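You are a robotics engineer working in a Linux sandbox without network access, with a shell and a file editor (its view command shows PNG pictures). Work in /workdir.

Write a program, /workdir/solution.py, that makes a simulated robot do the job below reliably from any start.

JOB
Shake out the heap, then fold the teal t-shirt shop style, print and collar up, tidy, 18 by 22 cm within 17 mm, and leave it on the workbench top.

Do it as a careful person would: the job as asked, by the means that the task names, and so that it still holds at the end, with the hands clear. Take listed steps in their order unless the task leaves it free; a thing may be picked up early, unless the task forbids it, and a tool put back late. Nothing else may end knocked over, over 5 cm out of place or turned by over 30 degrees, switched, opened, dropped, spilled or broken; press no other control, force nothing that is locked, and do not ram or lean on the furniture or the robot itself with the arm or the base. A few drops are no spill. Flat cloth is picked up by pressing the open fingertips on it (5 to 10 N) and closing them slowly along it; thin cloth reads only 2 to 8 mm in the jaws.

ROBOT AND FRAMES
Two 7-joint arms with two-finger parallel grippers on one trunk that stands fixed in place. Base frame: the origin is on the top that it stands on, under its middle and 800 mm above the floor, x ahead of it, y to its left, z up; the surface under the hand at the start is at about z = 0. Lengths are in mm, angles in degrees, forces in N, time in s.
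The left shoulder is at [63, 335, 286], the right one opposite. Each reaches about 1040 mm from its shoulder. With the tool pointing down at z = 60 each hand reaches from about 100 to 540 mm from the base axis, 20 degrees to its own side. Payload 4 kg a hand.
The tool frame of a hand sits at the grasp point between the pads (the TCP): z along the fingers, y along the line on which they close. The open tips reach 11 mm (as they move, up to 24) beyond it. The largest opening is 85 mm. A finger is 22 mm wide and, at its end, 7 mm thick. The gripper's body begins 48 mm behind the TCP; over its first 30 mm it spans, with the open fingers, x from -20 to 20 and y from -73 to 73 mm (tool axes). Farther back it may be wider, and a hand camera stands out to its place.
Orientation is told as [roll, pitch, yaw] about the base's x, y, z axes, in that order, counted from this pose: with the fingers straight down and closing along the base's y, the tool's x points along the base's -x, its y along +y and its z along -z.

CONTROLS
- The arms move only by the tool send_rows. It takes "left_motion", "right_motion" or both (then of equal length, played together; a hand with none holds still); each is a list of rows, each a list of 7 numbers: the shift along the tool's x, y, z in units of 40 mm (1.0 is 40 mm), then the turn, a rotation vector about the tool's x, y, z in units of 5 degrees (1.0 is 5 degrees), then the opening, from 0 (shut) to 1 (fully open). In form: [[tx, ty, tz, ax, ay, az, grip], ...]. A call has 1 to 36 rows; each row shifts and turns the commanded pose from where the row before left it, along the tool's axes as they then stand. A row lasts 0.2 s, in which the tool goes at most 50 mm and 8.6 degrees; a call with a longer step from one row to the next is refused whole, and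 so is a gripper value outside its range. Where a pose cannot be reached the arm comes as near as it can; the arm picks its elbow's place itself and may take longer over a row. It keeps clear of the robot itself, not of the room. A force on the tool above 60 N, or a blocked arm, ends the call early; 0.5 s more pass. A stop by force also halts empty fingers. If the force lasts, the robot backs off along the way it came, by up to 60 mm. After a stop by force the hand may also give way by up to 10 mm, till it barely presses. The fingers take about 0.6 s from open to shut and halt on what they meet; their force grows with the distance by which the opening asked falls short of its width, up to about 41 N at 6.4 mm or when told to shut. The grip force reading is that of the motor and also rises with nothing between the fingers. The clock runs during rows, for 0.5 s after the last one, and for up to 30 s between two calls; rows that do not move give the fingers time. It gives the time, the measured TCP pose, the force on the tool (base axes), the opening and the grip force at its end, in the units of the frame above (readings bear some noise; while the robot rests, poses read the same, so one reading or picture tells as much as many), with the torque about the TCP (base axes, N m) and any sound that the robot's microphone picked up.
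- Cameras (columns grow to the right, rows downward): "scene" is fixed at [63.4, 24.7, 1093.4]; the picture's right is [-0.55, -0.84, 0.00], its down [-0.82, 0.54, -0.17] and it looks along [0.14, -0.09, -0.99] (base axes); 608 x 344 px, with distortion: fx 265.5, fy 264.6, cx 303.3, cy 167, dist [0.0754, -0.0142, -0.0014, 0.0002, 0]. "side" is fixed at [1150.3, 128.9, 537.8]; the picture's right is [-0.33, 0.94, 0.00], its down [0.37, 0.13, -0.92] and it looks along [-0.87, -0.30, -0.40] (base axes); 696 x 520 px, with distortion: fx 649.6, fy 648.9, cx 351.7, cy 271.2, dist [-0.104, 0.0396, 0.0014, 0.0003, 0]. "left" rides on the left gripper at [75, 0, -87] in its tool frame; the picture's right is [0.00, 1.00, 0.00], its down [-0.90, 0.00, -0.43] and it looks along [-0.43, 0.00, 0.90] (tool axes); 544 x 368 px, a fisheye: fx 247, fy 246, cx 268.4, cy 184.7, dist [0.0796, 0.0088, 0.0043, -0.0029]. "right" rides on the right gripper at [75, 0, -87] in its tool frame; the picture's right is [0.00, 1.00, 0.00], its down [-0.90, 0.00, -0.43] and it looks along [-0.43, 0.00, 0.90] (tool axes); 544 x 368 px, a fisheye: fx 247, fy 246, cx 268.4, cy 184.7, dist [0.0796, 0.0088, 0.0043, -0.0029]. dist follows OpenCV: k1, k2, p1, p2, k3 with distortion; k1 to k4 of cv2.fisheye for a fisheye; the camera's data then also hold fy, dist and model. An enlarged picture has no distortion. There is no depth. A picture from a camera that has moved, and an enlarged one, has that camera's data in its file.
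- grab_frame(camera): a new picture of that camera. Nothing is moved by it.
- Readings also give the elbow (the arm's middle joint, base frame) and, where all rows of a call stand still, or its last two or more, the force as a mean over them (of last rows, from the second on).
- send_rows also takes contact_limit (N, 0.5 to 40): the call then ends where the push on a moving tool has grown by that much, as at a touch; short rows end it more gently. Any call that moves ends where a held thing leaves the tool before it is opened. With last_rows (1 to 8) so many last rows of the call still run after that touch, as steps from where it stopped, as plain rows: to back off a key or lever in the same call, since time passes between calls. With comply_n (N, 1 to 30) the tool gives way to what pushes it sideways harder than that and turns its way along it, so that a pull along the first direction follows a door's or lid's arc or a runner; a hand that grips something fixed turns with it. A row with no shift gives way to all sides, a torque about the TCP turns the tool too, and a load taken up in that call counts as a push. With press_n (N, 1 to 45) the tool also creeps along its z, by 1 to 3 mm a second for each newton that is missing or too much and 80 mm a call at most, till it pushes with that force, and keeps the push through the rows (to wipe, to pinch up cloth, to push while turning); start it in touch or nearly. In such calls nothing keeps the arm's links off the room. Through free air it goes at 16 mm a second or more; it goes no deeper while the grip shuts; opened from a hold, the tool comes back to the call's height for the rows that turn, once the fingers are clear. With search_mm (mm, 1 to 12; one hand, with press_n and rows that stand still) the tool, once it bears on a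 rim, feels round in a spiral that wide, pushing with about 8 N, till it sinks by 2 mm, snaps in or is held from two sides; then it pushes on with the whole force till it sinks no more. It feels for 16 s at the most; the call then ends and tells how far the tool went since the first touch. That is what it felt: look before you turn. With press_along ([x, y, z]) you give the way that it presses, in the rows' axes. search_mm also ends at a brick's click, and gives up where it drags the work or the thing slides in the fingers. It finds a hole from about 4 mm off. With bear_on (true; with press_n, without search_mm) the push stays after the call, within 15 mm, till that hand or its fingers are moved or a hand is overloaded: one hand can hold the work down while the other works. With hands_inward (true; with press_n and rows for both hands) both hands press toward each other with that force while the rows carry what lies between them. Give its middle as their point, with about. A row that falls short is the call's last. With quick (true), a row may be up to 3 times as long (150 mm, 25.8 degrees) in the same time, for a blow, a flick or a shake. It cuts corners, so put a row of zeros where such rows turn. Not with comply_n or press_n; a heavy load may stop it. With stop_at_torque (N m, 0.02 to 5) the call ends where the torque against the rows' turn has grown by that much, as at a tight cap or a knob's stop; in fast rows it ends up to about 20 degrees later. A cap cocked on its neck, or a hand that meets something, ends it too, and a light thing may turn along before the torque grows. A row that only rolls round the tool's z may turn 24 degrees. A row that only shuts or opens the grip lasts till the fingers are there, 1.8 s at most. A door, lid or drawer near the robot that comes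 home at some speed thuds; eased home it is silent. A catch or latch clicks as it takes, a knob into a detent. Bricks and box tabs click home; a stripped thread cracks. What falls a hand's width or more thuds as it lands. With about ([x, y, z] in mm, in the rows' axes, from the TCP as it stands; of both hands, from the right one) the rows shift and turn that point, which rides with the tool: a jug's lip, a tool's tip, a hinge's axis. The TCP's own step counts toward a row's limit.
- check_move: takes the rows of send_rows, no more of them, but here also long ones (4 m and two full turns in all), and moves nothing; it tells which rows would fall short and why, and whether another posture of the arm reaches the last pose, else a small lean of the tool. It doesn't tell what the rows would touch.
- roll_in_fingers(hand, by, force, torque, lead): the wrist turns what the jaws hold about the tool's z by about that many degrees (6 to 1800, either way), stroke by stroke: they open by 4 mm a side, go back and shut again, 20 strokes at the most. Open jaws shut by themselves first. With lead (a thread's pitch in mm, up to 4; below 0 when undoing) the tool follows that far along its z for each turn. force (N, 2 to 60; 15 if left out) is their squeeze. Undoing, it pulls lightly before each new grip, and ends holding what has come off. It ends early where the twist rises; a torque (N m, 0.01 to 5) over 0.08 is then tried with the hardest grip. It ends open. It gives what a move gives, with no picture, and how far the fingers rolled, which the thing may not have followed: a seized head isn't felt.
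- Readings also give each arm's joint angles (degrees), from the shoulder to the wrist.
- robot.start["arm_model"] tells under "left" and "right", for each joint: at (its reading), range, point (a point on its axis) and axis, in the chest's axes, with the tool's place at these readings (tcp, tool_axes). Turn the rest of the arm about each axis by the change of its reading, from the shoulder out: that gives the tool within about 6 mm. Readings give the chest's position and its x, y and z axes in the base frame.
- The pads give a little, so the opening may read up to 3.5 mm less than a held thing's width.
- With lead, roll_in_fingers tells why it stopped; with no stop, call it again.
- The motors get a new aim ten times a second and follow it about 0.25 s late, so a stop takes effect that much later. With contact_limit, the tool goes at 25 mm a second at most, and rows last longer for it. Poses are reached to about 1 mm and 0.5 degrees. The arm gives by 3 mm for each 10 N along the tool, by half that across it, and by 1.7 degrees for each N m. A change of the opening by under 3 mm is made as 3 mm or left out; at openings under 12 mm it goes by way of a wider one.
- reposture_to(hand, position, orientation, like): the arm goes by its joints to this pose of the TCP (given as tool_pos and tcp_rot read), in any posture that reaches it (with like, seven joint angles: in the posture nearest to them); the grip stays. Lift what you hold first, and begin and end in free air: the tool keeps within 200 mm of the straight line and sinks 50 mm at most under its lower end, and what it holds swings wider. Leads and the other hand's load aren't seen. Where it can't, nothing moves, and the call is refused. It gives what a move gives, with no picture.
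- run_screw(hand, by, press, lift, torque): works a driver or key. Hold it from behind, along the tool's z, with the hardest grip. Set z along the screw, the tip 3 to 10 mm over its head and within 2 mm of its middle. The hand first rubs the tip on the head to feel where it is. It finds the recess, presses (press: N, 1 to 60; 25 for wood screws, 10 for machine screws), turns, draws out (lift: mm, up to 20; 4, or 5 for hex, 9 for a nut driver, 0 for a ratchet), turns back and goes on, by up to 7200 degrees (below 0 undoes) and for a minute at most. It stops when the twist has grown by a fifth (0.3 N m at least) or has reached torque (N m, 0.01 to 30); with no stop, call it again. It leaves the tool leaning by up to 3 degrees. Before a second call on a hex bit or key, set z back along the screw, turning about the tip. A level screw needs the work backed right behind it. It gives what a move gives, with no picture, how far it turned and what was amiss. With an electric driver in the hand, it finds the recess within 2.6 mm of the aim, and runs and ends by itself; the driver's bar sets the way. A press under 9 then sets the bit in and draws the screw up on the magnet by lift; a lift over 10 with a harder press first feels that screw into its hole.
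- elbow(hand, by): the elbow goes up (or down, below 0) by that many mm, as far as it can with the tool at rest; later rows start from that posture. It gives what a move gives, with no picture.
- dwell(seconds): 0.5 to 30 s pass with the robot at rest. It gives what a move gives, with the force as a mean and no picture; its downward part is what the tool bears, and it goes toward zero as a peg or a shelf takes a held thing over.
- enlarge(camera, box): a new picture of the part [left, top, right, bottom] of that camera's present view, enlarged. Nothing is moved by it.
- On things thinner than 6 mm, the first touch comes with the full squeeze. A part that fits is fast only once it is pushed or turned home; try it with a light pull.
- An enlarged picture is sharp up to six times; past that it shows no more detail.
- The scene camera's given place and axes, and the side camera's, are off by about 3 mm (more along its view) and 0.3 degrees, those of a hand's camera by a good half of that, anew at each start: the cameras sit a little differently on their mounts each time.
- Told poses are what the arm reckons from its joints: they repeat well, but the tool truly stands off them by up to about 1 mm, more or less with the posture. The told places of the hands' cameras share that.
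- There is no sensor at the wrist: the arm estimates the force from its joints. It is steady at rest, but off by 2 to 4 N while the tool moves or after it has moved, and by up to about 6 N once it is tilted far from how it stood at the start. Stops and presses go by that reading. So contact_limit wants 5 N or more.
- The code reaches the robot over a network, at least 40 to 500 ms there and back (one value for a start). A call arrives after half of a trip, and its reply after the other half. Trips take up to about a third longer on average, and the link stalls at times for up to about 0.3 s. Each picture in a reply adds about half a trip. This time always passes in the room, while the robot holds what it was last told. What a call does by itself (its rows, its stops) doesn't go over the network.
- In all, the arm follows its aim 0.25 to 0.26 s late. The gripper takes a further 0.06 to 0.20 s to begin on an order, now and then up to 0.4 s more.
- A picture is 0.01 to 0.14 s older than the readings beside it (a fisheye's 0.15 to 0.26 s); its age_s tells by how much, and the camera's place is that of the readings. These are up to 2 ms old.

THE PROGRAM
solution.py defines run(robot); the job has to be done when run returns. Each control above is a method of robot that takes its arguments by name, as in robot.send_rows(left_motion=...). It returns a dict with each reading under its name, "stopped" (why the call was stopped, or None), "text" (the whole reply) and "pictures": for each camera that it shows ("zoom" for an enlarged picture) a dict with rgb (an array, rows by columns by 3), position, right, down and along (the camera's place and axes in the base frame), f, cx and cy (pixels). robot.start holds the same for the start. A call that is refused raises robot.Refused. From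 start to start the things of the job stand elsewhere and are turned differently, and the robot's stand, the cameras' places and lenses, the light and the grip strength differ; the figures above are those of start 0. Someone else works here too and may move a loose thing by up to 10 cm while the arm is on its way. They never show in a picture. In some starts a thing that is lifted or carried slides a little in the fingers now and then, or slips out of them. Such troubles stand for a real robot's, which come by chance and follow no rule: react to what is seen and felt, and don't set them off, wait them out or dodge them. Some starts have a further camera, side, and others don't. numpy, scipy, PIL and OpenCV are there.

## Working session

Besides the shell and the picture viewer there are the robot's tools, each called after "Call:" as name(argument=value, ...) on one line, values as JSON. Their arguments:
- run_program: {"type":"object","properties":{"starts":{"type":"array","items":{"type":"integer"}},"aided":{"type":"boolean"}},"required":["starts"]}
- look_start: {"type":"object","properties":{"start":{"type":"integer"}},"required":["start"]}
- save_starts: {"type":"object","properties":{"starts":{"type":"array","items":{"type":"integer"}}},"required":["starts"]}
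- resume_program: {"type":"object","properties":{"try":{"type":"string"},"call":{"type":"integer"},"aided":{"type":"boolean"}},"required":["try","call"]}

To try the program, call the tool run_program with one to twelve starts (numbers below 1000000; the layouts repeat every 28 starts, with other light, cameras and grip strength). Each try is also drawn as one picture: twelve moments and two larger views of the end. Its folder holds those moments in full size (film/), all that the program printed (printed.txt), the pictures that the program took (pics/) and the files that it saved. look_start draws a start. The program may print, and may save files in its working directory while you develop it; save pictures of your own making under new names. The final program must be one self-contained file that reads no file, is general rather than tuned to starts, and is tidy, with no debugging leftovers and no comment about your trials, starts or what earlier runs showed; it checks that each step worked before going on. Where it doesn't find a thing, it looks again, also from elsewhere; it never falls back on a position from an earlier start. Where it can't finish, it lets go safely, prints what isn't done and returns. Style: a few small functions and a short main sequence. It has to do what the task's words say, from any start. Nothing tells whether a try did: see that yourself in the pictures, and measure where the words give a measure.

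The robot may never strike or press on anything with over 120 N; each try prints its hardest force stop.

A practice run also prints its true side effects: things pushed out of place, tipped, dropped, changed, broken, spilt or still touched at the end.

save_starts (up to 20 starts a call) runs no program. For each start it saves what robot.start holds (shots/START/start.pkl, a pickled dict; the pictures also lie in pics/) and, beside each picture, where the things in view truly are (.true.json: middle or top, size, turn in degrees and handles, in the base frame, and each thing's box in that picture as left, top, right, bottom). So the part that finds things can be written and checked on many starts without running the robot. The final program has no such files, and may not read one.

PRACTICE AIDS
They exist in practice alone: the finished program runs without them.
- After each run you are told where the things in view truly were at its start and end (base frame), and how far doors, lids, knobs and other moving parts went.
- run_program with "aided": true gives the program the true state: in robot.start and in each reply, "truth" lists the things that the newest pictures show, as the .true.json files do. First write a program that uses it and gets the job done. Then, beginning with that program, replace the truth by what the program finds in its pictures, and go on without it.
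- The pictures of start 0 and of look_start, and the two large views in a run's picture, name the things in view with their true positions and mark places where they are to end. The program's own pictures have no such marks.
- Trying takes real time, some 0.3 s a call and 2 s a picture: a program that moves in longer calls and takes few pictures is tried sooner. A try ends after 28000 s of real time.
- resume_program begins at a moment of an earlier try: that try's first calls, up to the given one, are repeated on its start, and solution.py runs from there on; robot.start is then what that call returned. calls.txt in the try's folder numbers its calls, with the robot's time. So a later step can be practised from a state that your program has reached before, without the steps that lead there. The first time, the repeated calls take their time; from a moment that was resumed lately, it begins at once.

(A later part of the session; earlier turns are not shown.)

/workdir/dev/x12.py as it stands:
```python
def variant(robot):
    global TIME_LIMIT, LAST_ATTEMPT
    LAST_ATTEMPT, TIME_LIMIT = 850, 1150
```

View /workdir/v/a.png

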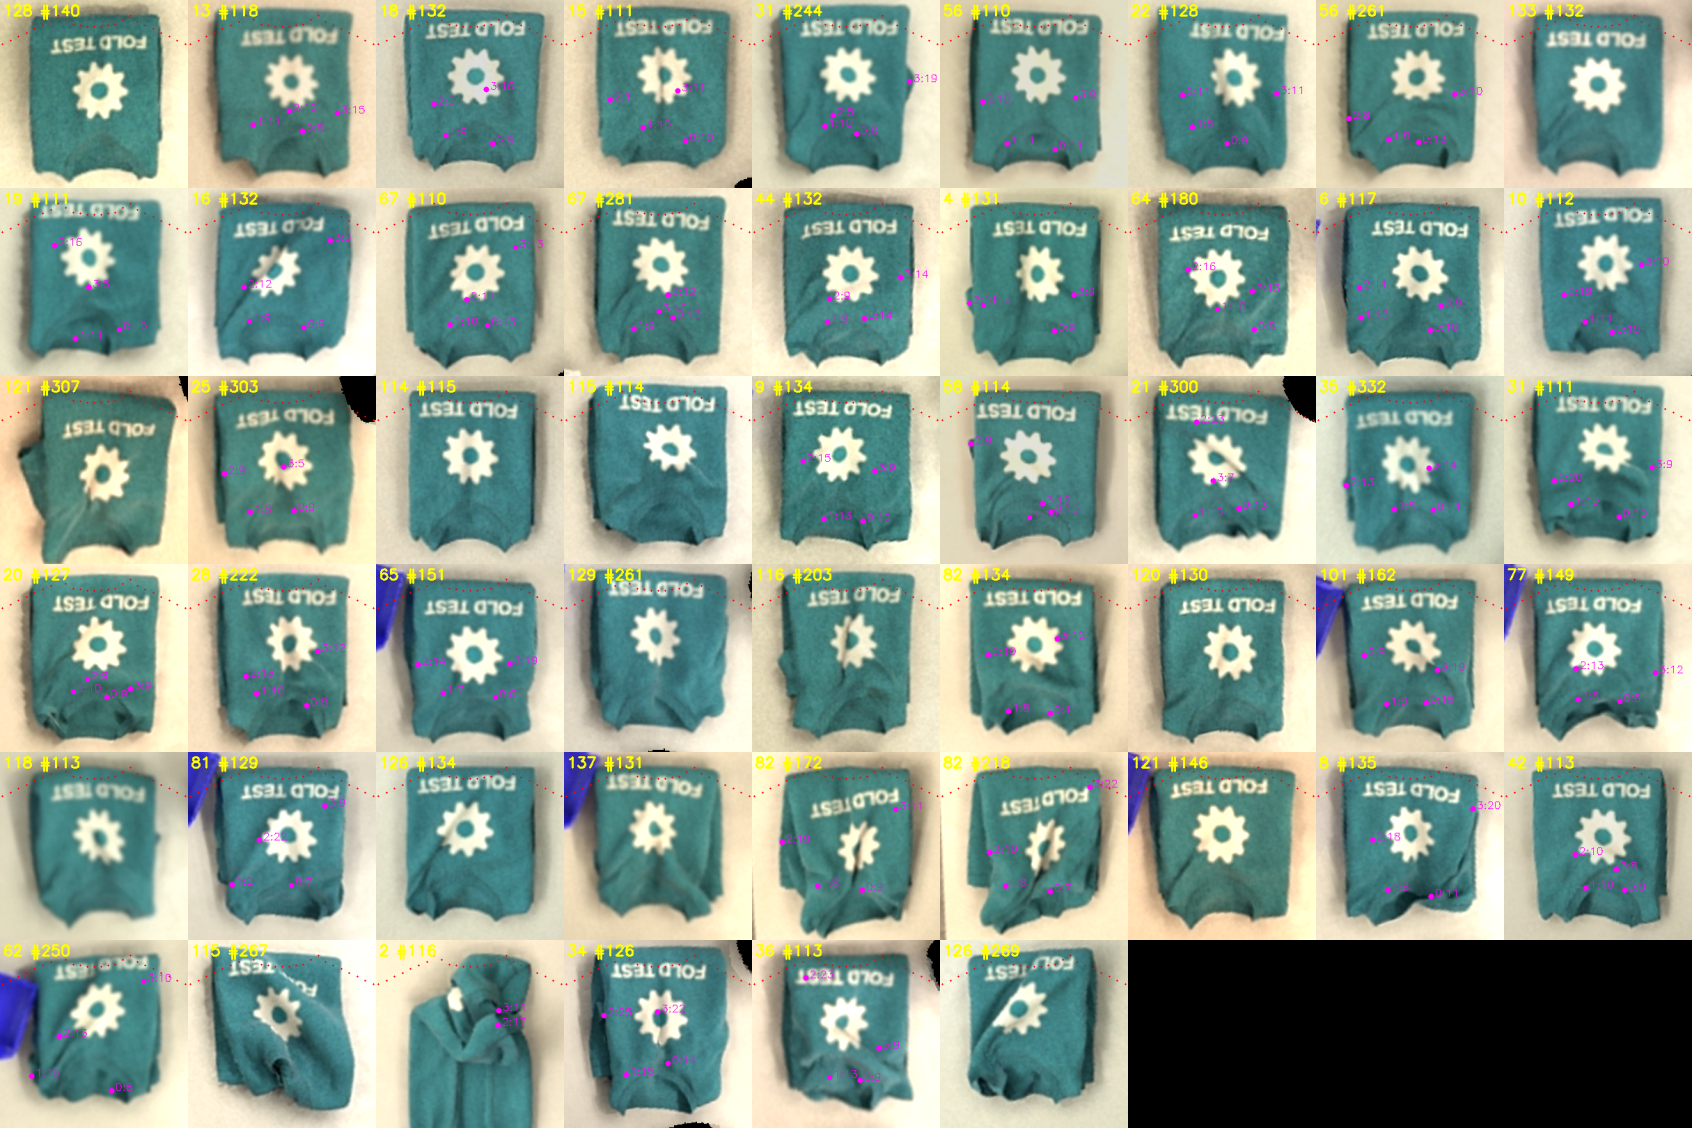

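```bash
cd /workdir && wc -l dev/motion.py dev/vision.py dev/shirt.py dev/paths.py dev/plan.py dev/act.py dev/main.py dev/log.py dev/x12.py && cat dev/build.sh && cat dev/motion.py dev/vision.py
```

```text
  276 dev/motion.py
  168 dev/vision.py
  153 dev/shirt.py
  101 dev/paths.py
  303 dev/plan.py
  271 dev/act.py
  138 dev/main.py
   63 dev/log.py
    3 dev/x12.py
 1476 total
#!/bin/sh
cd /workdir/dev
if [ "$1" = final ]; then cat motion.py vision.py shirt.py paths.py plan.py act.py main.py | grep -v '^ *note(\|instrument(robot)' > ../solution.py
else cat motion.py vision.py shirt.py paths.py plan.py act.py main.py log.py $1 > ../solution.py; fi
"""Shakes out a t-shirt, lays it flat on its print, and folds it shop style.

Lengths are in mm and angles in degrees, in the robot's base frame. A "frame" (x, y, angle)
places the shirt's own coordinates on the bench: origin at the back of the neck, y toward the collar.
"""
import contextlib
import itertools

import cv2
import numpy as np
from scipy.optimize import least_squares
from scipy.spatial.transform import Rotation

HANDS = ("left", "right")
UPPER_ARM, FOREARM, WRIST_TO_TIP = 421.0, 314.0, 333.5
TIP = 24.0                # shut fingertips beyond the TCP
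OPEN, PINCH = 85.0, 44.0    # the largest opening, and the one that a pinch begins with
DOWN = np.diag([-1.0, 1.0, -1.0])
UP = np.array([0.0, 0.0, 1.0])
MAST = np.array([(0.0, 0, 0), (0, 0, 90), (-141, 0, 1000)])    # the camera's mast


class Trouble(Exception):
    """A step did not work; the shirt is put down and looked at again."""


class Unfinished(Exception):
    """The job cannot be finished."""


# ---------------------------------------------------------------- geometry

def norm(v):
    return np.linalg.norm(v, axis=-1)


def unit(v):
    return np.asarray(v, float) / np.maximum(norm(v), 1e-9)[..., None]


def heading(v):
    return np.degrees(np.arctan2(v[..., 1], v[..., 0]))


def toward(angle):
    return np.stack([np.cos(np.radians(angle)), np.sin(np.radians(angle))], -1)


def across(v):
    return np.stack([-v[..., 1], v[..., 0]], -1)


def between(a, b):
    return np.degrees(np.arccos(np.clip((unit(a) * unit(b)).sum(-1), -1, 1)))


def wrap(angle, period=360):
    return (angle + period / 2) % period - period / 2


def over(value):
    return np.maximum(value, 0)


def at(xy, z):
    xy = np.asarray(xy, float)[..., :2]
    return np.concatenate([xy, np.broadcast_to(z, xy.shape[:-1])[..., None]], -1)


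def gap(point, a, b):
    """Distance, seen from above, of a point from the stretch between a and b."""
    way, offset = b[..., :2] - a[..., :2], point[..., :2] - a[..., :2]
    share = np.clip((offset * way).sum(-1) / ((way * way).sum(-1) + 1e-9), 0, 1)
    return norm(offset - share[..., None] * way)


def apart(a, b):
    """The least distance between two chains of straight links, each given by its joints."""
    def dot(p, q):
        return np.einsum("i...,i...", p, q)

    a, b = (np.moveaxis(np.array(chain, np.float32, ndmin=max(a.ndim, b.ndim)), (-2, -1), (0, 1)).copy() for chain in (a, b))
    least = np.inf
    for (p, u), (q, v) in itertools.product(zip(a, np.diff(a, axis=0)), zip(b, np.diff(b, axis=0))):
        w, s = p - q, 0.5
        uu, vv, uv, uw, vw = dot(u, u) + 1e-3, dot(v, v) + 1e-3, dot(u, v), dot(u, w), dot(v, w)
        for _ in range(3):
            t = np.clip((vw + s * uv) / vv, 0, 1)
            s = np.clip((t * uv - uw) / uu, 0, 1)
        nearest = w + s * u - t * v
        least = np.minimum(least, dot(nearest, nearest))
    return np.sqrt(least)


def place(frame, points):
    """Points given in a frame (or in many frames), in the base frame; a height is kept."""
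    points = np.asarray(points, float)
    x_axis = toward(frame[..., None, 2])
    xy = frame[..., None, :2] + points[:, :1] * x_axis + points[:, 1:2] * across(x_axis)
    return at(xy, points[:, 2]) if points.shape[1] == 3 else xy


def within(frame, points):
    """Base-frame points in a frame's own coordinates."""
    return (np.asarray(points)[..., :2] - frame[:2]) @ toward(frame[2] + np.array([0, 90])).T


def along(polygon, spacing):
    """Evenly spaced points on a closed polygon."""
    return np.vstack([np.linspace(a, b, int(np.ceil(norm(b - a) / spacing)), endpoint=False)
                      for a, b in zip(polygon, np.roll(polygon, -1, 0))])


# ---------------------------------------------------------------- arms

def pose(tip, yaw, lean=(0, 0), opening=0):
    """Fingertip place, yaw, the way the fingers lean (degrees, as a level vector), opening."""
    p = np.zeros((*np.broadcast_shapes(np.shape(tip)[:-1], np.shape(yaw), np.shape(lean)[:-1]), 7))
    p[..., :3], p[..., 3], p[..., 4:6], p[..., 6] = tip, yaw, lean, opening
    return p


def axes_of(p):
    lean = Rotation.from_rotvec([p[5], -p[4], 0], degrees=True)
    return (lean * Rotation.from_euler("z", p[3], degrees=True)).as_matrix() @ DOWN


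def finger_axis(lean):
    angle = np.radians(norm(lean))
    return at(unit(lean) * np.sin(angle)[..., None], -np.cos(angle))


def arm_links(shoulder, tip, lean):
    """An elbow-up arm's joints (palm, wrist, elbow, shoulder) and its strain, 0 where the pose is comfortable."""
    axis = finger_axis(lean)
    wrist = tip - WRIST_TO_TIP * axis
    span, ahead = norm(wrist - shoulder), unit(wrist - shoulder)
    forward = np.clip((UPPER_ARM ** 2 + span ** 2 - FOREARM ** 2) / (2 * span), -UPPER_ARM, UPPER_ARM)
    upward = np.sqrt(UPPER_ARM ** 2 - forward ** 2)
    elbow = shoulder + ahead * forward[..., None] + unit(UP - ahead[..., 2:] * ahead) * upward[..., None]
    outward = unit((tip - shoulder)[..., :2])
    elbow_out, wrist_out = (((joint - shoulder)[..., :2] * outward).sum(-1) for joint in (elbow, wrist))
    links = np.stack(np.broadcast_arrays(tip - 100 * axis, wrist, elbow, shoulder), -2)
    return links, (over(span - 712) + over(275 - span) + over(200 - wrist_out) + over(35 - elbow_out)
                   + 5 * over(between(wrist - elbow, axis) - 109) + over(105 - apart(links, MAST)))


class Arms:
    def __init__(self, robot):
        self.robot = robot
        self.reading = dict(robot.start)
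        model = robot.start["arm_model"]
        self.shoulder = {h: at(model[h]["point"][0], 0) + robot.start["chest position"] for h in HANDS}
        self.base_sign = {h: np.sign(model[h]["axis"][0][2]) for h in HANDS}
        self.wrist_sign = {h: np.sign(np.dot(model[h]["axis"][6], model[h]["tool_axes"][2])) for h in HANDS}
        self.opening = {h: min(self.width(h), OPEN) for h in HANDS}

    def width(self, hand):
        return self.reading[hand + "_gripper_width"]

    def holds(self, hand):
        return self.opening[hand] < 10 and self.width(hand) > 1.2

    def tool(self, hand):
        turn = Rotation.from_euler("xyz", self.reading[hand + "_tcp_rot"], degrees=True)
        return np.array(self.reading[hand + "_tool_pos"], float), turn.as_matrix() @ DOWN

    def wrist(self, hand):
        tcp, axes = self.tool(hand)
        return tcp - (WRIST_TO_TIP - TIP) * axes[:, 2]

    def bearing(self, hand, xy):
        return heading(np.asarray(xy)[..., :2] - self.shoulder[hand][:2])

    def yaw_range(self, hand, links, lean):
        """The lowest and highest yaw that keep the last joint clear of its ends, however the elbow stands."""
        forearm, axis = links[..., 1, :] - links[..., 2, :], finger_axis(lean)
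        bend = forearm - axis * (forearm * axis).sum(-1, keepdims=True)
        middle = self.bearing(hand, links[..., 0, :]) + 180
        skew = wrap(heading(bend + axis * bend[..., 2:] / (1 - axis[..., 2:])) - middle, 180)
        return middle + over(skew) - 150, middle - over(-skew) + 150

    def now(self, hand):
        tcp, axes = self.tool(hand)
        lean = unit(axes[:2, 2]) * between(axes[:, 2], -UP)
        upright = Rotation.from_rotvec([-lean[1], lean[0], 0], degrees=True).as_matrix() @ axes
        by_joint = self.bearing(hand, tcp) + 180 - self.wrist_sign[hand] * self.reading[hand + "_joint angles"][6]
        yaw = by_joint + wrap(heading(-upright[:, 0]) - by_joint)
        return pose(tcp + TIP * axes[:, 2], yaw, lean, self.opening[hand])

    def bodies(self):
        """The robot and its mast as spheres (x, y, z, radius)."""
        links = [((0, 0, 0), (0, 0, 45), 52), ((35, 0, 90), (-75, 0, 90), 34), (*MAST[1:], 24)]
        for hand in HANDS:
            shoulder, elbow, wrist = self.shoulder[hand], self.reading[hand + "_elbow"], self.wrist(hand)
            links += [(at(shoulder, 0), shoulder, 56), (shoulder, elbow, 66), (elbow, wrist, 66),
                      (wrist, self.tool(hand)[0], 72)]
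        return np.array([[*p, radius] for a, b, radius in links for p in np.linspace(a, b, 24)])

    def reach(self, hand, tip, yaw=None, lean=(0, 0), opening=None):
        """The pose at a tip, leaning as near to the wish as the arm's reach allows."""
        tip, extra = np.asarray(tip, float), np.arange(-45, 71, 2.5)
        leans = np.asarray(lean) + extra[:, None] * toward(self.bearing(hand, tip))
        links, strain = arm_links(self.shoulder[hand], tip, leans)
        best = np.argmin(10 * strain + np.abs(extra) + 100 * over(norm(leans) - 38 - tip[2] / 4))
        yaw = np.clip(self.now(hand)[3] if yaw is None else yaw, *self.yaw_range(hand, links[best], leans[best]))
        return pose(tip, yaw, leans[best], self.opening[hand] if opening is None else opening)

    def send(self, rows, **options):
        self.reading.update(self.robot.send_rows(**{h + "_motion": r for h, r in rows.items()}, **options))
        return self.reading["stopped"]

    def rows(self, hand, poses):
        tcp, axes = self.tool(hand)
        rows = []
        for p in poses:
            new_axes = axes_of(p)
            new_tcp = p[:3] - TIP * new_axes[:, 2]
            turn = Rotation.from_matrix(axes.T @ new_axes).as_rotvec(degrees=True)
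            rows.append([*(axes.T @ (new_tcp - tcp) / 40), *(turn / 5), p[6] / OPEN])
            tcp, axes = new_tcp, new_axes
        return np.array(rows).tolist()

    def follow(self, ways, step=44.0, **options):
        """Takes each hand through its list of poses, all hands in time with each other."""
        ways = {h: np.array([self.now(h), *way]) for h, way in ways.items()}
        legs = np.diff(list(ways.values()), axis=1)
        counts = np.maximum(norm(legs[..., :3]) / step, norm(legs[..., 3:6]) / 7).max(0).astype(int) + 1
        paths = {h: np.vstack([np.linspace(way[i], way[i + 1], count + 1)[1:] for i, count in enumerate(counts)])
                 for h, way in ways.items()}
        bearings = [self.bearing(h, path[:, :3] - WRIST_TO_TIP * finger_axis(path[:, 4:6])) for h, path in paths.items()]
        sweeps = np.append(0, np.abs(wrap(np.diff(bearings))).max(0, initial=0))
        shares = np.cumsum(np.maximum(sweeps / 40, 1 / 35))    # the elbows lag in a sweep, so long ones are split
        calls = np.ceil(shares / shares[-1] * np.ceil(shares[-1]) - 1e-6)
        for call in np.unique(calls):
            if sweeps[calls == call].sum() > 12:
                self.raise_elbows()
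            parts = {h: path[calls == call] for h, path in paths.items()}
            self.opening.update({h: part[-1][6] for h, part in parts.items()})
            stopped = self.send({h: self.rows(h, part) for h, part in parts.items()}, **options)
            if stopped and "contact_limit" in options:
                return True
            if stopped or any(norm(self.now(h)[:3] - part[-1][:3]) > 30 for h, part in parts.items()):
                raise Trouble((stopped or "a hand fell short of its aim").split(";")[0])
        return False

    def raise_elbows(self):
        for hand in HANDS:
            sideways = across(toward(self.bearing(hand, self.wrist(hand))))
            if abs((self.reading[hand + "_elbow"] - self.shoulder[hand])[:2] @ sideways) > 70:
                self.reading.update(self.robot.elbow(hand=hand, by=200))

    def swing(self, hand, p):
        """Takes an empty hand to a pose by its joints, elbow up. Tells whether it got there."""
        shoulder, axes = self.shoulder[hand], axes_of(p)
        _, wrist, elbow, _ = arm_links(shoulder, p[:3], p[4:6])[0]
        bearing = self.bearing(hand, wrist)
        like = [self.base_sign[hand] * bearing, between(elbow - shoulder, UP), 0,
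                between(elbow - shoulder, wrist - elbow), 0, between(wrist - elbow, axes[:, 2]),
                self.wrist_sign[hand] * wrap(bearing + 180 - p[3])]
        try:
            self.reading.update(self.robot.reposture_to(
                hand=hand, position=(p[:3] - TIP * axes[:, 2]).tolist(), like=np.array(like).tolist(),
                orientation=Rotation.from_matrix(axes @ DOWN).as_euler("xyz", degrees=True).tolist()))
        except self.robot.Refused:
            return False
        return norm(self.now(hand)[:3] - p[:3]) < 30

    def circle(self, hand, goal):
        """Takes an empty hand to a pose on a way round its own base."""
        shoulder, ends = self.shoulder[hand][:2], np.array([self.now(hand), goal])
        way = np.linspace(*ends, 5)
        way[:, :2] = shoulder + (np.linspace(*norm(ends[:, :2] - shoulder), 5)[:, None]
                                 * toward(np.linspace(*self.bearing(hand, ends), 5)))
        for p in way[1:]:
            self.follow({hand: [self.reach(hand, p[:3], p[3], p[4:6])]})


# ---------------------------------------------------------------- pictures

def project(picture, points):
    """Pixels of base-frame points in a picture; -1 for points that it cannot show."""
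    local = (points - picture["position"]) @ np.array([picture["right"], picture["down"], picture["along"]]).T
    depth = np.maximum(local[..., 2], 1e-6)
    x, y = local[..., 0] / depth, local[..., 1] / depth
    r2 = x * x + y * y
    k = picture.get("dist")
    if picture.get("model") == "fisheye":
        angle = np.arctan(np.sqrt(r2))
        scale = angle * np.polyval([*k[3::-1], 1], angle ** 2) / np.sqrt(r2 + 1e-12)
        x, y = x * scale, y * scale
    elif k is not None:
        scale = np.polyval([k[4], k[1], k[0], 1], r2)
        x, y = (x * scale + 2 * k[2] * x * y + k[3] * (r2 + 2 * x * x),
                y * scale + k[2] * (r2 + 2 * y * y) + 2 * k[3] * x * y)
    pixels = np.stack([picture["cx"] + picture["f"] * x, picture["cy"] + picture.get("fy", picture["f"]) * y], -1)
    return np.where((r2 < 3.0)[..., None], pixels, -1)


class Grid:
    """A square of the bench plane as an image: columns along x, rows along y."""

    def __init__(self, middle, size, cell):
        self.origin, self.cell, self.count = np.asarray(middle[:2], float) - size / 2, cell, int(size / cell)
        self.xy = self.place(np.stack(np.meshgrid(np.arange(self.count), np.arange(self.count)), -1))

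    def place(self, cells):
        return self.origin + cells * self.cell

    def cells(self, xy):
        return (np.asarray(xy)[..., :2] - self.origin) / self.cell

    def read(self, image, xy):
        cells = np.clip(np.rint(self.cells(xy)).astype(int), 0, self.count - 1)
        return image[cells[..., 1], cells[..., 0]]

    def warp(self, picture, image, height=0.0):
        pixels = project(picture, at(self.xy, height)).astype(np.float32)
        return cv2.remap(image, pixels, None, cv2.INTER_LINEAR)


def grow(mask, cells):
    """Dilates a mask, or erodes it where cells is below zero."""
    disc = cv2.getStructuringElement(cv2.MORPH_ELLIPSE, (2 * abs(cells) + 1,) * 2)
    return (cv2.dilate if cells > 0 else cv2.erode)(mask.astype(np.uint8), disc) > 0


def bridge(mask, cells):
    """Closes a mask's narrow gaps, or takes its narrow parts away where cells is below zero."""
    return grow(grow(mask, cells), -cells)


def largest_part(mask, count=1):
    """The largest connected part of a mask, or some of the largest, with the holes filled."""
    contours = cv2.findContours(mask.astype(np.uint8), cv2.RETR_EXTERNAL, cv2.CHAIN_APPROX_NONE)[0]
    return cv2.drawContours(np.zeros(mask.shape, np.uint8), sorted(contours, key=cv2.contourArea)[-count:], -1, 1, -1) > 0


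def rooted(mask, seeds, share=0.3):
    """The connected parts of a mask that hold some seeds, at least a share of what the best part holds."""
    labels = cv2.connectedComponents(mask.astype(np.uint8), connectivity=4)[1]
    roots = np.bincount(labels[seeds & mask], minlength=labels.max() + 1)
    return (roots > share * roots.max())[labels]


def convex(mask):
    hull = np.zeros(mask.shape, np.uint8)
    if mask.any():
        cv2.fillConvexPoly(hull, cv2.convexHull(cv2.findNonZero(mask.astype(np.uint8))), 1)
    return hull > 0


def depth_in(mask):
    """Distance in cells from a mask's edge: above zero inside it, below zero outside."""
    inside, outside = (cv2.distanceTransform(m.astype(np.uint8), cv2.DIST_L2, 5) for m in (mask, ~mask))
    return np.where(mask, inside - 0.5, 0.5 - outside)


def is_teal(rgb):
    red, green, blue = np.moveaxis(rgb.astype(np.float32), -1, 0)
    return (green - red > 0.12 * (green + red) + 4) & (np.abs(green - blue) < 0.14 * (green + blue) + 2)


def clear_pixels(picture, bodies):
    """Where a picture shows the room, not the robot (given as spheres) or the lens's rim."""
    rows, columns = picture["rgb"].shape[:2]
    clear = np.zeros((rows, columns), np.uint8)
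    clear[2:-2, 2:-2] = 1
    depths = (bodies[:, :3] - picture["position"]) @ picture["along"]
    for (column, row), depth, radius in zip(project(picture, bodies[:, :3]), depths, bodies[:, 3]):
        if depth > 130 and (column, row) != (-1, -1):
            cv2.circle(clear, (int(column), int(row)), int(picture["f"] * radius / depth), 0, -1)
    if picture.get("model") == "fisheye":
        row, column = np.mgrid[:rows, :columns]
        right, down = (column - picture["cx"]) / picture["f"], (row - picture["cy"]) / picture["f"]
        fingers = (down > 0.1) & ((np.abs(right) > 0.28) | (down > 0.52))
        clear[fingers | (np.hypot(right, down) > 1.15)] = 0
    return clear


class View:
    """Some pictures of the same moment, and the robot's body as it stood then."""

    def __init__(self, pictures, bodies):
        self.pictures = [(p, clear_pixels(p, bodies)) for p in pictures]

    def layers(self, grid, height=0.0):
        """Each picture on a grid: its colours, where they count, and whether a hand's camera took it."""
        for picture, clear in self.pictures:
            yield (grid.warp(picture, picture["rgb"], height), grid.warp(picture, clear, height) > 0,
                   picture.get("model") == "fisheye")


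class Bench:
    """The map of the bench. Every picture votes on each cell that it shows.

    It tells how far a place is from the top's rim (inland), from any thing (free) and from both (room),
    and how far inside the space over the top and the open floor beside it (aloft).
    """

    def __init__(self):
        self.grid = Grid((200, 0), 2400, 6)
        self.bare, self.plain = np.zeros((2, self.grid.count, self.grid.count))
        self.maps = dict.fromkeys(("inland", "free", "room", "aloft"), self.bare - 100)

    def read(self, name, xy):
        return self.grid.read(self.maps[name], xy)

    def spots(self, room, every=3):
        spots = self.grid.xy[::every, ::every].reshape(-1, 2)
        return spots[self.read("room", spots) > room]

    def find_cloth(self, view):
        """The middle of the largest teal patch, or None."""
        teal = np.any([is_teal(rgb) for rgb, _, _ in view.layers(self.grid, 20)], 0)
        patch = largest_part(bridge(teal, -2))
        return self.grid.xy[patch].mean(0) if patch.sum() * self.grid.cell ** 2 > 8000 else None

    def add(self, view, cloth_middle):
        for rgb, seen, close in view.layers(self.grid):
            cloth = largest_part(is_teal(rgb) & (norm(self.grid.xy - cloth_middle) < 330))
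            colour = np.log(cv2.GaussianBlur(rgb.astype(np.float32), (0, 0), 0.8) + 8)
            light, tint = colour.mean(-1), colour - colour.mean(-1, keepdims=True)
            slope = np.hypot(*(cv2.Sobel(light, -1, *d) for d in ((1, 0), (0, 1)))) / 8
            seen, cloth = grow(seen, -2), grow(cloth, 3)
            smooth = seen & (slope < 0.025) & ~cloth
            known = self.maps["room"] > 40
            seeds = smooth & (known if known.any() else grow(cloth, 10))
            if seeds.sum() < 150:
                continue
            alike = (norm(tint - np.median(tint[seeds], 0)) < 0.08) & (np.abs(light - np.median(light[seeds])) < 0.42)
            bare = grow(rooted(bridge(smooth & alike, -2), seeds, 0.01 if known.any() else 0.3), 1)
            votes = np.select([bare, ~seen, cloth, grow(cloth, 5)], [1, 0, 0.2, -0.1], -0.45)
            self.bare = np.clip(self.bare + votes * (1 if close else 0.3), -2, 2)
            self.plain += seen * np.where(slope < 0.04, 1, -1.5)
            self.measure()

    def measure(self):
        top = bridge(self.bare > 0, 3)
        hull = convex(largest_part(top))
        air = grow(grow(cv2.blur(np.float32(self.plain > 0), (13, 13)) > 0.7, -14), 19) & ~grow(hull, -3)
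        space = largest_part(rooted(hull | bridge(air, -6), hull))
        masks = {"inland": hull, "free": space & (top | air), "room": top & hull, "aloft": space}
        self.maps = {name: depth_in(mask) * self.grid.cell for name, mask in masks.items()}
```

```bash
cd /workdir && cat dev/act.py dev/main.py dev/x12.py
```

```text
# ---------------------------------------------------------------- handling the cloth

PRESS = 2.3    # how far below their first touch the closing fingers aim
RELEASE = (1, 1, 18), (2, 4, 36), (4, 8, 36), (30, 28, 36), (30, 130, 36)    # onward, upward, opening


def shortening(opening):
    """How far the fingertips draw back as they open."""
    return 13.3 * (opening / OPEN) ** 2.8


class Worker:
    def __init__(self, robot):
        self.robot, self.arms, self.bench = robot, Arms(robot), Bench()
        self.planner = Planner(self.arms, self.bench)
        self.cloth = None    # where the shirt lies
        self.held = []    # where it was last let go
        self.tried = []    # where steps have failed

    def travel(self, goals, busy=None):
        """Takes empty hands to their goals. A hand without one is parked clear of the other's places."""
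        arms, planner = self.arms, self.planner
        busy = np.array([p[:3] for p in goals.values()]) if busy is None else busy
        goals = {h: goals[h] if h in goals else planner.parking(h, busy) for h in HANDS}
        first, second = sorted(HANDS, key=lambda h: planner.crowding(
            *(goals[h][:3] if each == h else arms.now(each)[:3] for each in HANDS)))
        if not arms.swing(first, goals[first]):
            arms.swing(second, planner.parking(second, np.linspace(arms.now(first), goals[first], 5)[:, :3]))
            if not arms.swing(first, goals[first]):
                arms.circle(first, goals[first])
        if not arms.swing(second, goals[second]):
            arms.circle(second, goals[second])

    def view_of(self, target, turn=0):
        goals = self.planner.viewpoints(target, turn)
        self.travel(goals)
        self.arms.follow({h: [p] for h, p in goals.items()})
        return View([self.robot.grab_frame(camera=c)["pictures"][c] for c in ("scene", *goals)], self.arms.bodies())

    def survey(self):
        """Finds the shirt and maps the bare bench around it and between the arms."""
        pictures = self.robot.start["pictures"]
        first = View([pictures[c] for c in ("scene", *HANDS)], self.arms.bodies())
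        self.cloth = self.bench.find_cloth(first)
        if self.cloth is not None:
            self.bench.add(first, self.cloth)
        second = self.view_of(np.array([280.0, 0.0]))
        self.cloth = self.bench.find_cloth(second) if self.cloth is None else self.cloth
        sight = self.look()
        self.bench.add(second, self.cloth)
        return sight

    def look(self):
        for attempt, elsewhere in enumerate([(300, 0), (400, 450), (400, -450), (100, 750), (100, -750), (300, 0)]):
            with contextlib.suppress(Trouble):
                view = self.view_of(np.array(elsewhere, float) if self.cloth is None else self.cloth, 7 * attempt)
                self.cloth = self.bench.find_cloth(view)
                sight = None if self.cloth is None else Sight(view, self.cloth)
                if sight and sight.area > 12000 and sight.hidden < 0.08 + 0.1 * attempt:
                    self.cloth = sight.middle
                    self.bench.add(view, self.cloth)
                    return sight
        raise Unfinished("the shirt is not to be seen")

    def worn(self, spots):
        """A cost that keeps the hands from places where a step has failed."""
        return sum((3 * over(60 - norm(spots[..., :2] - before)) for before in self.tried), 0 * spots[..., 0])

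    def reaching(self, corners):
        """The cost of pinching two corners, the first with the left hand."""
        spots = at([spot for spot, _ in corners], 0)
        return self.planner.paths(*spots[:, None]) + 0.05 * self.planner.crowding(*spots) + self.worn(spots).max()

    def pinch(self, ways, outwards, height=18):
        """Presses the open fingertips on the cloth where the ways begin, and closes them along it.

        The finger that stands farther in stays in its place, so that the cloth is not drawn along.
        """
        arms, starts, inward = self.arms, {}, {}
        for (hand, way), outward in zip(ways.items(), outwards):
            closing = toward(way[0, 3] + 90)
            inward[hand] = at(-closing * (outward @ closing) / 2, 0)
            starts[hand] = way[0] + pose(-PINCH * inward[hand], 0, opening=PINCH)
            self.tried.append(way[0, :2])
        self.travel({h: arms.reach(h, at(p, 150), p[3], p[4:6], PINCH) for h, p in starts.items()},
                    np.vstack([*ways.values()])[:, :3])
        arms.follow({h: [*(arms.reach(h, at(p, z), p[3], p[4:6], PINCH) for z in (110, 85, 62)),
                         *(p + pose(UP * z, 0) for z in (44, 30, height))] for h, p in starts.items()})
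        for hand, p in starts.items():
            if not arms.follow({hand: [p - pose(UP * 14, 0)]}, step=5, contact_limit=6):
                raise Trouble("the fingers did not meet the bench")
        openings = np.append(np.linspace(PINCH, 0, 9)[1:], 0)
        rises = shortening(PINCH) - shortening(openings) - PRESS
        arms.follow({h: arms.now(h) + pose(np.outer(PINCH - openings, inward[h]) + np.outer(rises, UP), 0,
                                           opening=openings - PINCH) for h in ways})
        if not all(arms.holds(h) for h in ways):
            raise Trouble("the fingers closed on nothing")
        del self.tried[-len(ways):]

    def carry(self, ways, part=slice(None), **options):
        """Takes the hands along a part of their ways, leaning them further where the arms' reach needs it."""
        return self.arms.follow({h: [self.arms.reach(h, p[:3], p[3], p[4:6]) for p in way[part]]
                                 for h, way in ways.items()}, **options)

    def set_down(self, ways, first, step):
        """Takes the hands to the ends of their ways and lets go."""
        self.carry(ways, slice(first, None), step=step)
        self.release(list(ways), unit(sum(way[-1, :2] - way[-3, :2] for way in ways.values())))
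        self.held = [way[-1, :2] for way in ways.values()]

    def release(self, hands, onward):
        """Opens the fingers, slips them off the cloth's edge and lifts them."""
        ways = {}
        for hand in hands:
            p = self.arms.now(hand)
            rise = 0.4 * np.abs(p[4:6] @ toward(p[3] + 90))
            ways[hand] = [self.arms.reach(hand, p[:3] + at(onward[:2] * ahead, up + rise), p[3], p[4:6], opening)
                          for ahead, up, opening in RELEASE]
        with contextlib.suppress(Trouble):
            self.arms.follow(ways, step=30)

    def shake(self, hands, stroke, times):
        down = {h: np.append(self.arms.tool(h)[1].T @ (-stroke * UP / 40), [0, 0, 0, 0]) for h in hands}
        stopped = self.arms.send({h: [row.tolist(), (-row).tolist()] * times for h, row in down.items()}, quick=True)
        if stopped:
            raise Trouble(stopped)

    def let_go(self, hand):
        p = self.arms.now(hand)
        with contextlib.suppress(Trouble):
            self.arms.follow({hand: [self.arms.reach(hand, at(p, z), p[3], p[4:6], PINCH)
                                     for z in (p[2] + 2, p[2] + 4, p[2] + 6, max(p[2] + 8, 200))]})

    def put_down(self):
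        """Lets go of whatever is held, low over the bare bench, and lifts the hands."""
        arms = self.arms
        first, last = sorted(HANDS, key=lambda h: (arms.holds(h), self.bench.read("room", arms.now(h))))
        self.let_go(first)
        p = arms.now(last)
        if arms.holds(last) and p[2] > 100:
            spots = self.bench.spots(60)
            costs = self.planner.effort(last, at(spots, 100)) + 0.3 * norm(spots - p[:2]) + 2 * over(150 - self.bench.read("room", spots))
            self.cloth = spots[np.argmin(costs)]
            above, low = (arms.reach(last, at(self.cloth, z)) for z in (max(p[2], 300), 90))
            arms.swing(first, self.planner.parking(first, np.linspace(p, above, 5)[:, :3]))
            try:
                arms.follow({last: [above, low]})
            except Trouble:
                arms.swing(last, low)
        self.let_go(last)

    def shake_out(self, sight, tips):
        """Lifts the shirt by one of some tips, shakes it, and draws it out."""
        arms, planner = self.arms, self.planner

        def cost(choice):
            hand, point, own = choice
            spot = at(sight.tip(point)[0], 0)
            again = any(norm(spot[:2] - before) < 70 for before in self.held)
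            return planner.effort(hand, spot) + 600 * own - 0.3 * norm(point - sight.middle) + 150 * again + self.worn(spot)

        hand, point, _ = min(((h, *tip) for h in HANDS for tip in tips), key=cost)
        spot, outward = sight.tip(point)
        hang, frame = planner.strip(hand, spot, planner.sleeve_hand())
        tail, head = place(frame, [(0, -STRIP), (0, 0)])
        onward = unit(head - tail)
        path = np.array([at(spot, 0), at(spot, 200), at(hang, HANG), at(tail + 50 * onward, STRIP - 30),
                         at(tail + 250 * onward, 240), at(head, 10)])
        if norm(hang - tail) > 200:
            path[3:5, 2] = 250, 150
        bearings = arms.bearing(hand, path)
        first = planner.grip(hand, pose(path, 0), outward, bearings - bearings[0])
        way = {hand: pose(path, planner.grip(hand, first[-1:], onward)[0, 3] + bearings - bearings[-1])}
        way[hand][:2], way[hand][2, 3] = first[:2], bearings[2] + 180
        self.pinch(way, [outward], 24)
        self.carry(way, slice(1, 3))
        arms.raise_elbows()
        self.shake([hand], 70, 3)
        self.set_down(way, 3, 36)
        self.cloth = (head + tail) / 2

    def stretch(self, ways, first):
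        """Draws the hands apart till the cloth is taut, and widens the rest of their ways to suit."""
        arms, span = self.arms, ways["left"][first, :3] - ways["right"][first, :3]
        away = {"left": pose(unit(span), 0), "right": pose(-unit(span), 0)}
        self.carry({h: way + 70 * away[h] for h, way in ways.items()}, [first], step=8, contact_limit=5)
        for hand in HANDS:
            ways[hand][first:] += away[hand] * (norm(arms.now("left")[:2] - arms.now("right")[:2]) - 16 - norm(span)) / 2

    def lay(self, corners, paths, frame, stretch=False):
        """Lifts the shirt by two corners, shakes it, and lays it down along two paths in a frame."""
        spots, outwards = zip(*corners)
        laid = skirting(frame, paths)
        *leads, turns, _ = self.planner.leads(spots, [path[0] for path in laid])
        turns = np.pad(np.append([0, 0], turns), (0, len(laid[0]) - 1), "edge")
        ways = self.planner.ways([np.vstack([at(spot, 0), at(spot, 120), *parts]) for spot, *parts in zip(spots, leads, laid)],
                                 outwards, turns)
        self.tried.append(frame[:2])
        self.pinch(ways, outwards)
        self.carry(ways, slice(1, 7))
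        self.arms.raise_elbows()
        if stretch:
            self.stretch(ways, 6)
            self.carry(ways, [6])
        self.shake(HANDS, 50, 2)
        self.set_down(ways, 7, 35)
        self.tried.pop()
        self.cloth = np.mean([path[-4, :2] for path in laid], 0)

    def lay_best(self, plans):
        """Makes the cheapest of some lays, each given by its cost and its arguments. Tells whether there was one."""
        if plans:
            note(f"chosen {min(plans, key=lambda plan: plan[0])[3].round()} costs {[round(plan[0]) for plan in plans[::4]]}")
            self.lay(*min(plans, key=lambda plan: plan[0])[1:])
        return bool(plans)

    def spread(self, corners):
        """Holds the shirt taut by two far corners, so that it falls open. Tells whether they were in reach.

        If the corners are its own right and left cuff, in that order, it comes to lie on its print.
        """
        planner, plans = self.planner, []
        grips = np.array([(1, 0), (-1, 0)]) * min(0.5 * norm(corners[0][0] - corners[1][0]), 200)
        sites, folding = (part[:30] for part in planner.fold_places())
        for step in (1, -1):
            held, reaching = [spot for spot, _ in corners[::step]], self.reaching(corners[::step])
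            paths = laying(grips[::step], SPREAD)

            def cost(frames, rough):
                hem = planner.paths(*(place(frames, [(x, y, 0)]) for x, y in SPREAD_HEM[::step]), rough)
                return planner.lay(frames, paths, held, rough) + np.minimum(hem, 250) + self.worn(frames)

            if reaching < LIMIT:
                frames, costs = planner.places(SPREAD, cost, count=120)
                for i in np.argsort(costs)[:min(8, (costs < 1.5 * LIMIT).sum())]:
                    after = sum(planner.hem_lay(place(frames[i], SPREAD_HEM[::step]), step, sites, folding)[1:])
                    plans.append((reaching + costs[i] + 0.5 * after, corners[::step], paths, frames[i], True))
        return self.lay_best(plans)

    def lay_by_hem(self, corners):
        """Lays the shirt out by its hem, where it can be folded. Tells whether that was in reach."""
        plans = []
        sites, folding = self.planner.fold_places()
        for step in (1, -1):
            held, reaching = [spot for spot, _ in corners[::step]], self.reaching(corners[::step])
            frame, carrying, after = self.planner.hem_lay(held, step, sites, folding + self.worn(sites))
            note(f"option {step} reach {reaching:.0f} lay {carrying:.0f} folding {after:.0f} goal {frame.round()}")
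            if reaching < LIMIT and carrying < 1.2 * LIMIT and after < NO_ROOM:
                plans.append((reaching + carrying + after, corners[::step], laying(HEM_GRIPS[::step], COVER), frame))
        return self.lay_best(plans)

    def best_fold(self, frame, folds):
        """The cheapest of some folds, each given with a cost of its own: its whole cost, and each hand's path."""
        plans = []
        for cost, fold in folds:
            paths, costs = [place(frame, path) for path in fold], self.planner.folding(frame, fold)
            plans.append((cost + costs.min() + sum(self.worn(path[0]) for path in paths), paths[::(1, -1)[costs.argmin()]]))
        cost, paths = min(plans, key=lambda plan: plan[0])
        note(f"fold cost {cost:.0f} own {self.planner.paths(*paths, square=True):.0f} via {[within(frame, p[[0, 1, -1]]).round().astype(int).tolist() for p in paths]}")
        return cost, paths

    def fold(self, paths):
        """Pinches the cloth where two paths begin and carries it over along them."""
        outwards = [unit(path[1, :2] - path[-1, :2]) for path in paths]
        outwards = [outward * np.sign(outward @ (path[0, :2] - self.cloth)) for outward, path in zip(outwards, paths)]
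        ways = self.planner.ways(paths, outwards, square=True)
        self.pinch(ways, outwards)
        self.set_down(ways, 1, 30)
        self.cloth = np.mean([path[-1, :2] for path in paths], 0)


# ---------------------------------------------------------------- the job

LAST_ATTEMPT, TIME_LIMIT = 2000.0, 2600.0    # when the shirt is last shaken out anew, and when the work ends


def lies_ready(worker, sight, frame):
    """Whether the shirt lies flat on its print, with both sleeves out, in a place where it can be folded."""
    low, high = sight.bounds(frame)
    note(f"body {sight.matches(frame, BODY):.2f} low {low.round()} high {high.round()}")
    return (sight.matches(frame, BODY) > 0.77 and abs(high[1] - COLLAR) < 15 and min(-low[0], high[0]) > SIDE + 15
            and not sight.face_up(frame)
            and worker.best_fold(frame, next_folds(worker.planner, sight, frame, 0))[0] < FOLDS_LIMIT)


def tips_to_lift(sight, chance):
    """The silhouette's tips, each with a cost: sharp ones first, and cuffs once the cloth is open enough to tell."""
    return [(point, blunt - 0.7 * (sight.area > 35000) * sight.cuff_likeness(point) + chance * np.random.random())
            for point, blunt in sight.tips()]


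def open_further(worker, sight, frame, steps):
    """One step toward a flat shirt: by the hem, the cuffs, the ends or one tip. Names the step.

    No step is made thrice in a row, and the longer it takes, the more the choice of a tip is left to chance.
    """
    face_up = sight.face_up(frame)
    hem_flat = sight.area > 85000 and sight.matches(frame, HEM_END) > 0.65
    cuffs_out = sight.area > 70000 and sight.matches(frame, SHOULDERS) > 0.52 or hem_flat and face_up
    hem = hem_flat and steps[-2:] != ["hem"] * 2 and sight.corners(frame, HEM_CORNER[0], 55)
    cuffs = cuffs_out and steps[-2:] != ["cuffs"] * 2 and sight.corners(frame, SLEEVE[0], 110)
    if hem and not (face_up and cuffs) and worker.lay_by_hem(hem):
        return "hem"
    if cuffs and worker.spread(cuffs[::-1] if face_up else cuffs):
        return "cuffs"
    ends = steps[-1:] == ["tip"] and sorted(sight.ends(), key=lambda end: -norm(end - worker.held[0]))
    if ends and norm(ends[0] - ends[1]) > 330 and worker.spread([sight.tip(end) for end in ends]):
        return "ends"
    worker.shake_out(sight, tips_to_lift(sight, min(0.15 * steps.count("tip"), 0.6)))
    return "tip"


def flatten(worker, sight):
    """Shakes the shirt out until it lies flat on its print. Gives the last look at it, and its frame."""
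    steps = []
    while not lies_ready(worker, sight, frame := sight.fit()):
        note(f"area {sight.area} share {sight.matches(frame, RIM):.2f} print {sight.printed.sum() * 4} folding - {steps[-1:]}", sight, frame)
        if worker.arms.reading["time_s"] > TIME_LIMIT:
            raise Unfinished("the shirt could not be laid flat and folded tidily in time")
        if steps[-5:] == ["tip"] * 5:
            raise Unfinished("both hands reach no place with room to spread the shirt")
        try:
            steps.append(open_further(worker, sight, frame, steps))
        except Trouble as trouble:
            print("Starting a step over:", trouble)
            worker.put_down()
        sight = worker.look()
    note(f"area {sight.area} share {sight.matches(frame, RIM):.2f} print {sight.printed.sum() * 4} folding - ready", sight, frame)
    return sight, frame


def find_again(worker, frame):
    """Looks at the shirt during the folds. Gives the look, its frame near a given one, and how many folds it shows."""
    sight = worker.look()
    width, length = np.ptp(sight.bounds(frame), axis=0)
    made = 3 if length < 330 else 2 if width < 250 else 1 if width < 375 else 0
    frame = sight.squared(frame) if made > 1 else sight.fit(frame[2] + np.arange(-16, 17, 4))
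    note(f"rect {np.ptp(sight.bounds(frame), axis=0).round()} made {made} bounds {sight.bounds(frame).round().tolist()} fill {sight.area / np.ptp(sight.bounds(frame), axis=0).prod():.2f} print {sight.printed.sum() * 4} frame {frame.round()} tidy {is_tidy(sight, frame, made)}", sight, frame)
    return sight, frame, made


def is_tidy(sight, frame, made):
    """Whether the shirt has the shape that it should have after so many folds."""
    low, high = sight.bounds(frame)
    (width, length), fill = high - low, sight.area / (high - low).prod()
    if made < 2:
        return sight.matches(frame, BODY) > 0.5 and (made == 0 or abs(min(-low[0], high[0]) - CREASE) < OFF_CENTRE)
    if made == 2:
        return abs(width - WIDTH) < TOLERANCE and length > 400 and fill > 0.85
    collar_flat = sight.collar_slant(frame) < min(12, length - (LENGTH - TOLERANCE))
    return (max(abs(width - WIDTH), abs(length - LENGTH)) < TOLERANCE - 3 and fill > 0.85 and collar_flat
            and sight.shows_print() and sight.print_offset(frame) < OFF_CENTRE)


def next_folds(planner, sight, frame, made):
    """Ways to make the next fold, each with a cost: one side onto the back, the other, the collar's end onto the hem."""
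    def grips(*marks):
        return within(frame, [sight.edge(frame, mark) for mark in marks])

    if made == 2:
        return [(0, top_fold(grips(SHOULDER, SHOULDER * MIRROR) - (0, 4)))]
    if made == 1:
        side = np.sign(sight.bounds(frame)[:, 0].sum())
        edges = np.array([sight.bounds(frame, y, 30)[int(side < 0), 0] for y in (-110, -370)])
        choices = [(planner.folding(frame, PLAIN_TOP_FOLD).min(), side, edges + side * (2 * CREASE + 2), 0)]
        folds = [(DRAG + planner.finishing(frame, -side, by), dragging(-side, by, abs(edges.mean()))) for by in (35, 50, 65, 80)]
    else:
        choices, folds = [], []
        for side in (1, -1):
            choices += [(planner.finishing(frame, side, pull), side, [side * CREASE] * 2, pull) for pull in (0, 50, 80, 110)]
            choices.append((min(planner.dragged(frame, side, by) for by in (50, 65, 80)), side, [side * CREASE] * 2, 0))
    for cost, side, creases, pull in choices:
        sleeve, hem = grips(SLEEVE * (side, 1), HEM_SIDE * (side, 1))
        folds += [(cost + 1.5 * inward + upward, side_fold([sleeve - (side * inward, 0), hem + (0, upward)], creases, pull))
                  for inward in np.arange(0, 1 + over(abs(sleeve[0]) - 170), 20) for upward in (0, 25, 50)]
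    return folds


def fold_up(worker, sight, frame):
    """Folds the flat shirt, checking each fold. Gives the last look at it, and its size if it came out right."""
    made = 0
    for _ in range(7):
        try:
            worker.fold(worker.best_fold(frame, next_folds(worker.planner, sight, frame, made))[1])
        except Trouble as trouble:
            print("Starting a fold over:", trouble)
            worker.put_down()
        sight, frame, made = find_again(worker, frame)
        if not is_tidy(sight, frame, made):
            break
        if made == 3:
            return sight, tuple(np.ptp(sight.bounds(frame), axis=0))
    print("The folds did not come out tidy.")
    return sight, None


def run(robot):
    robot = instrument(robot)
    worker = Worker(robot)
    try:
        sight, size = worker.survey(), None
        while size is None and worker.arms.reading["time_s"] < LAST_ATTEMPT:
            sight, size = fold_up(worker, *flatten(worker, sight))
        print("Folded to %.0f by %.0f mm." % size if size else "Not done: the folds did not come out tidy.")
    except (Trouble, Unfinished) as trouble:
        print("Not done:", trouble)
        worker.put_down()
def variant(robot):
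    global TIME_LIMIT, LAST_ATTEMPT
    LAST_ATTEMPT, TIME_LIMIT = 850, 1150
```

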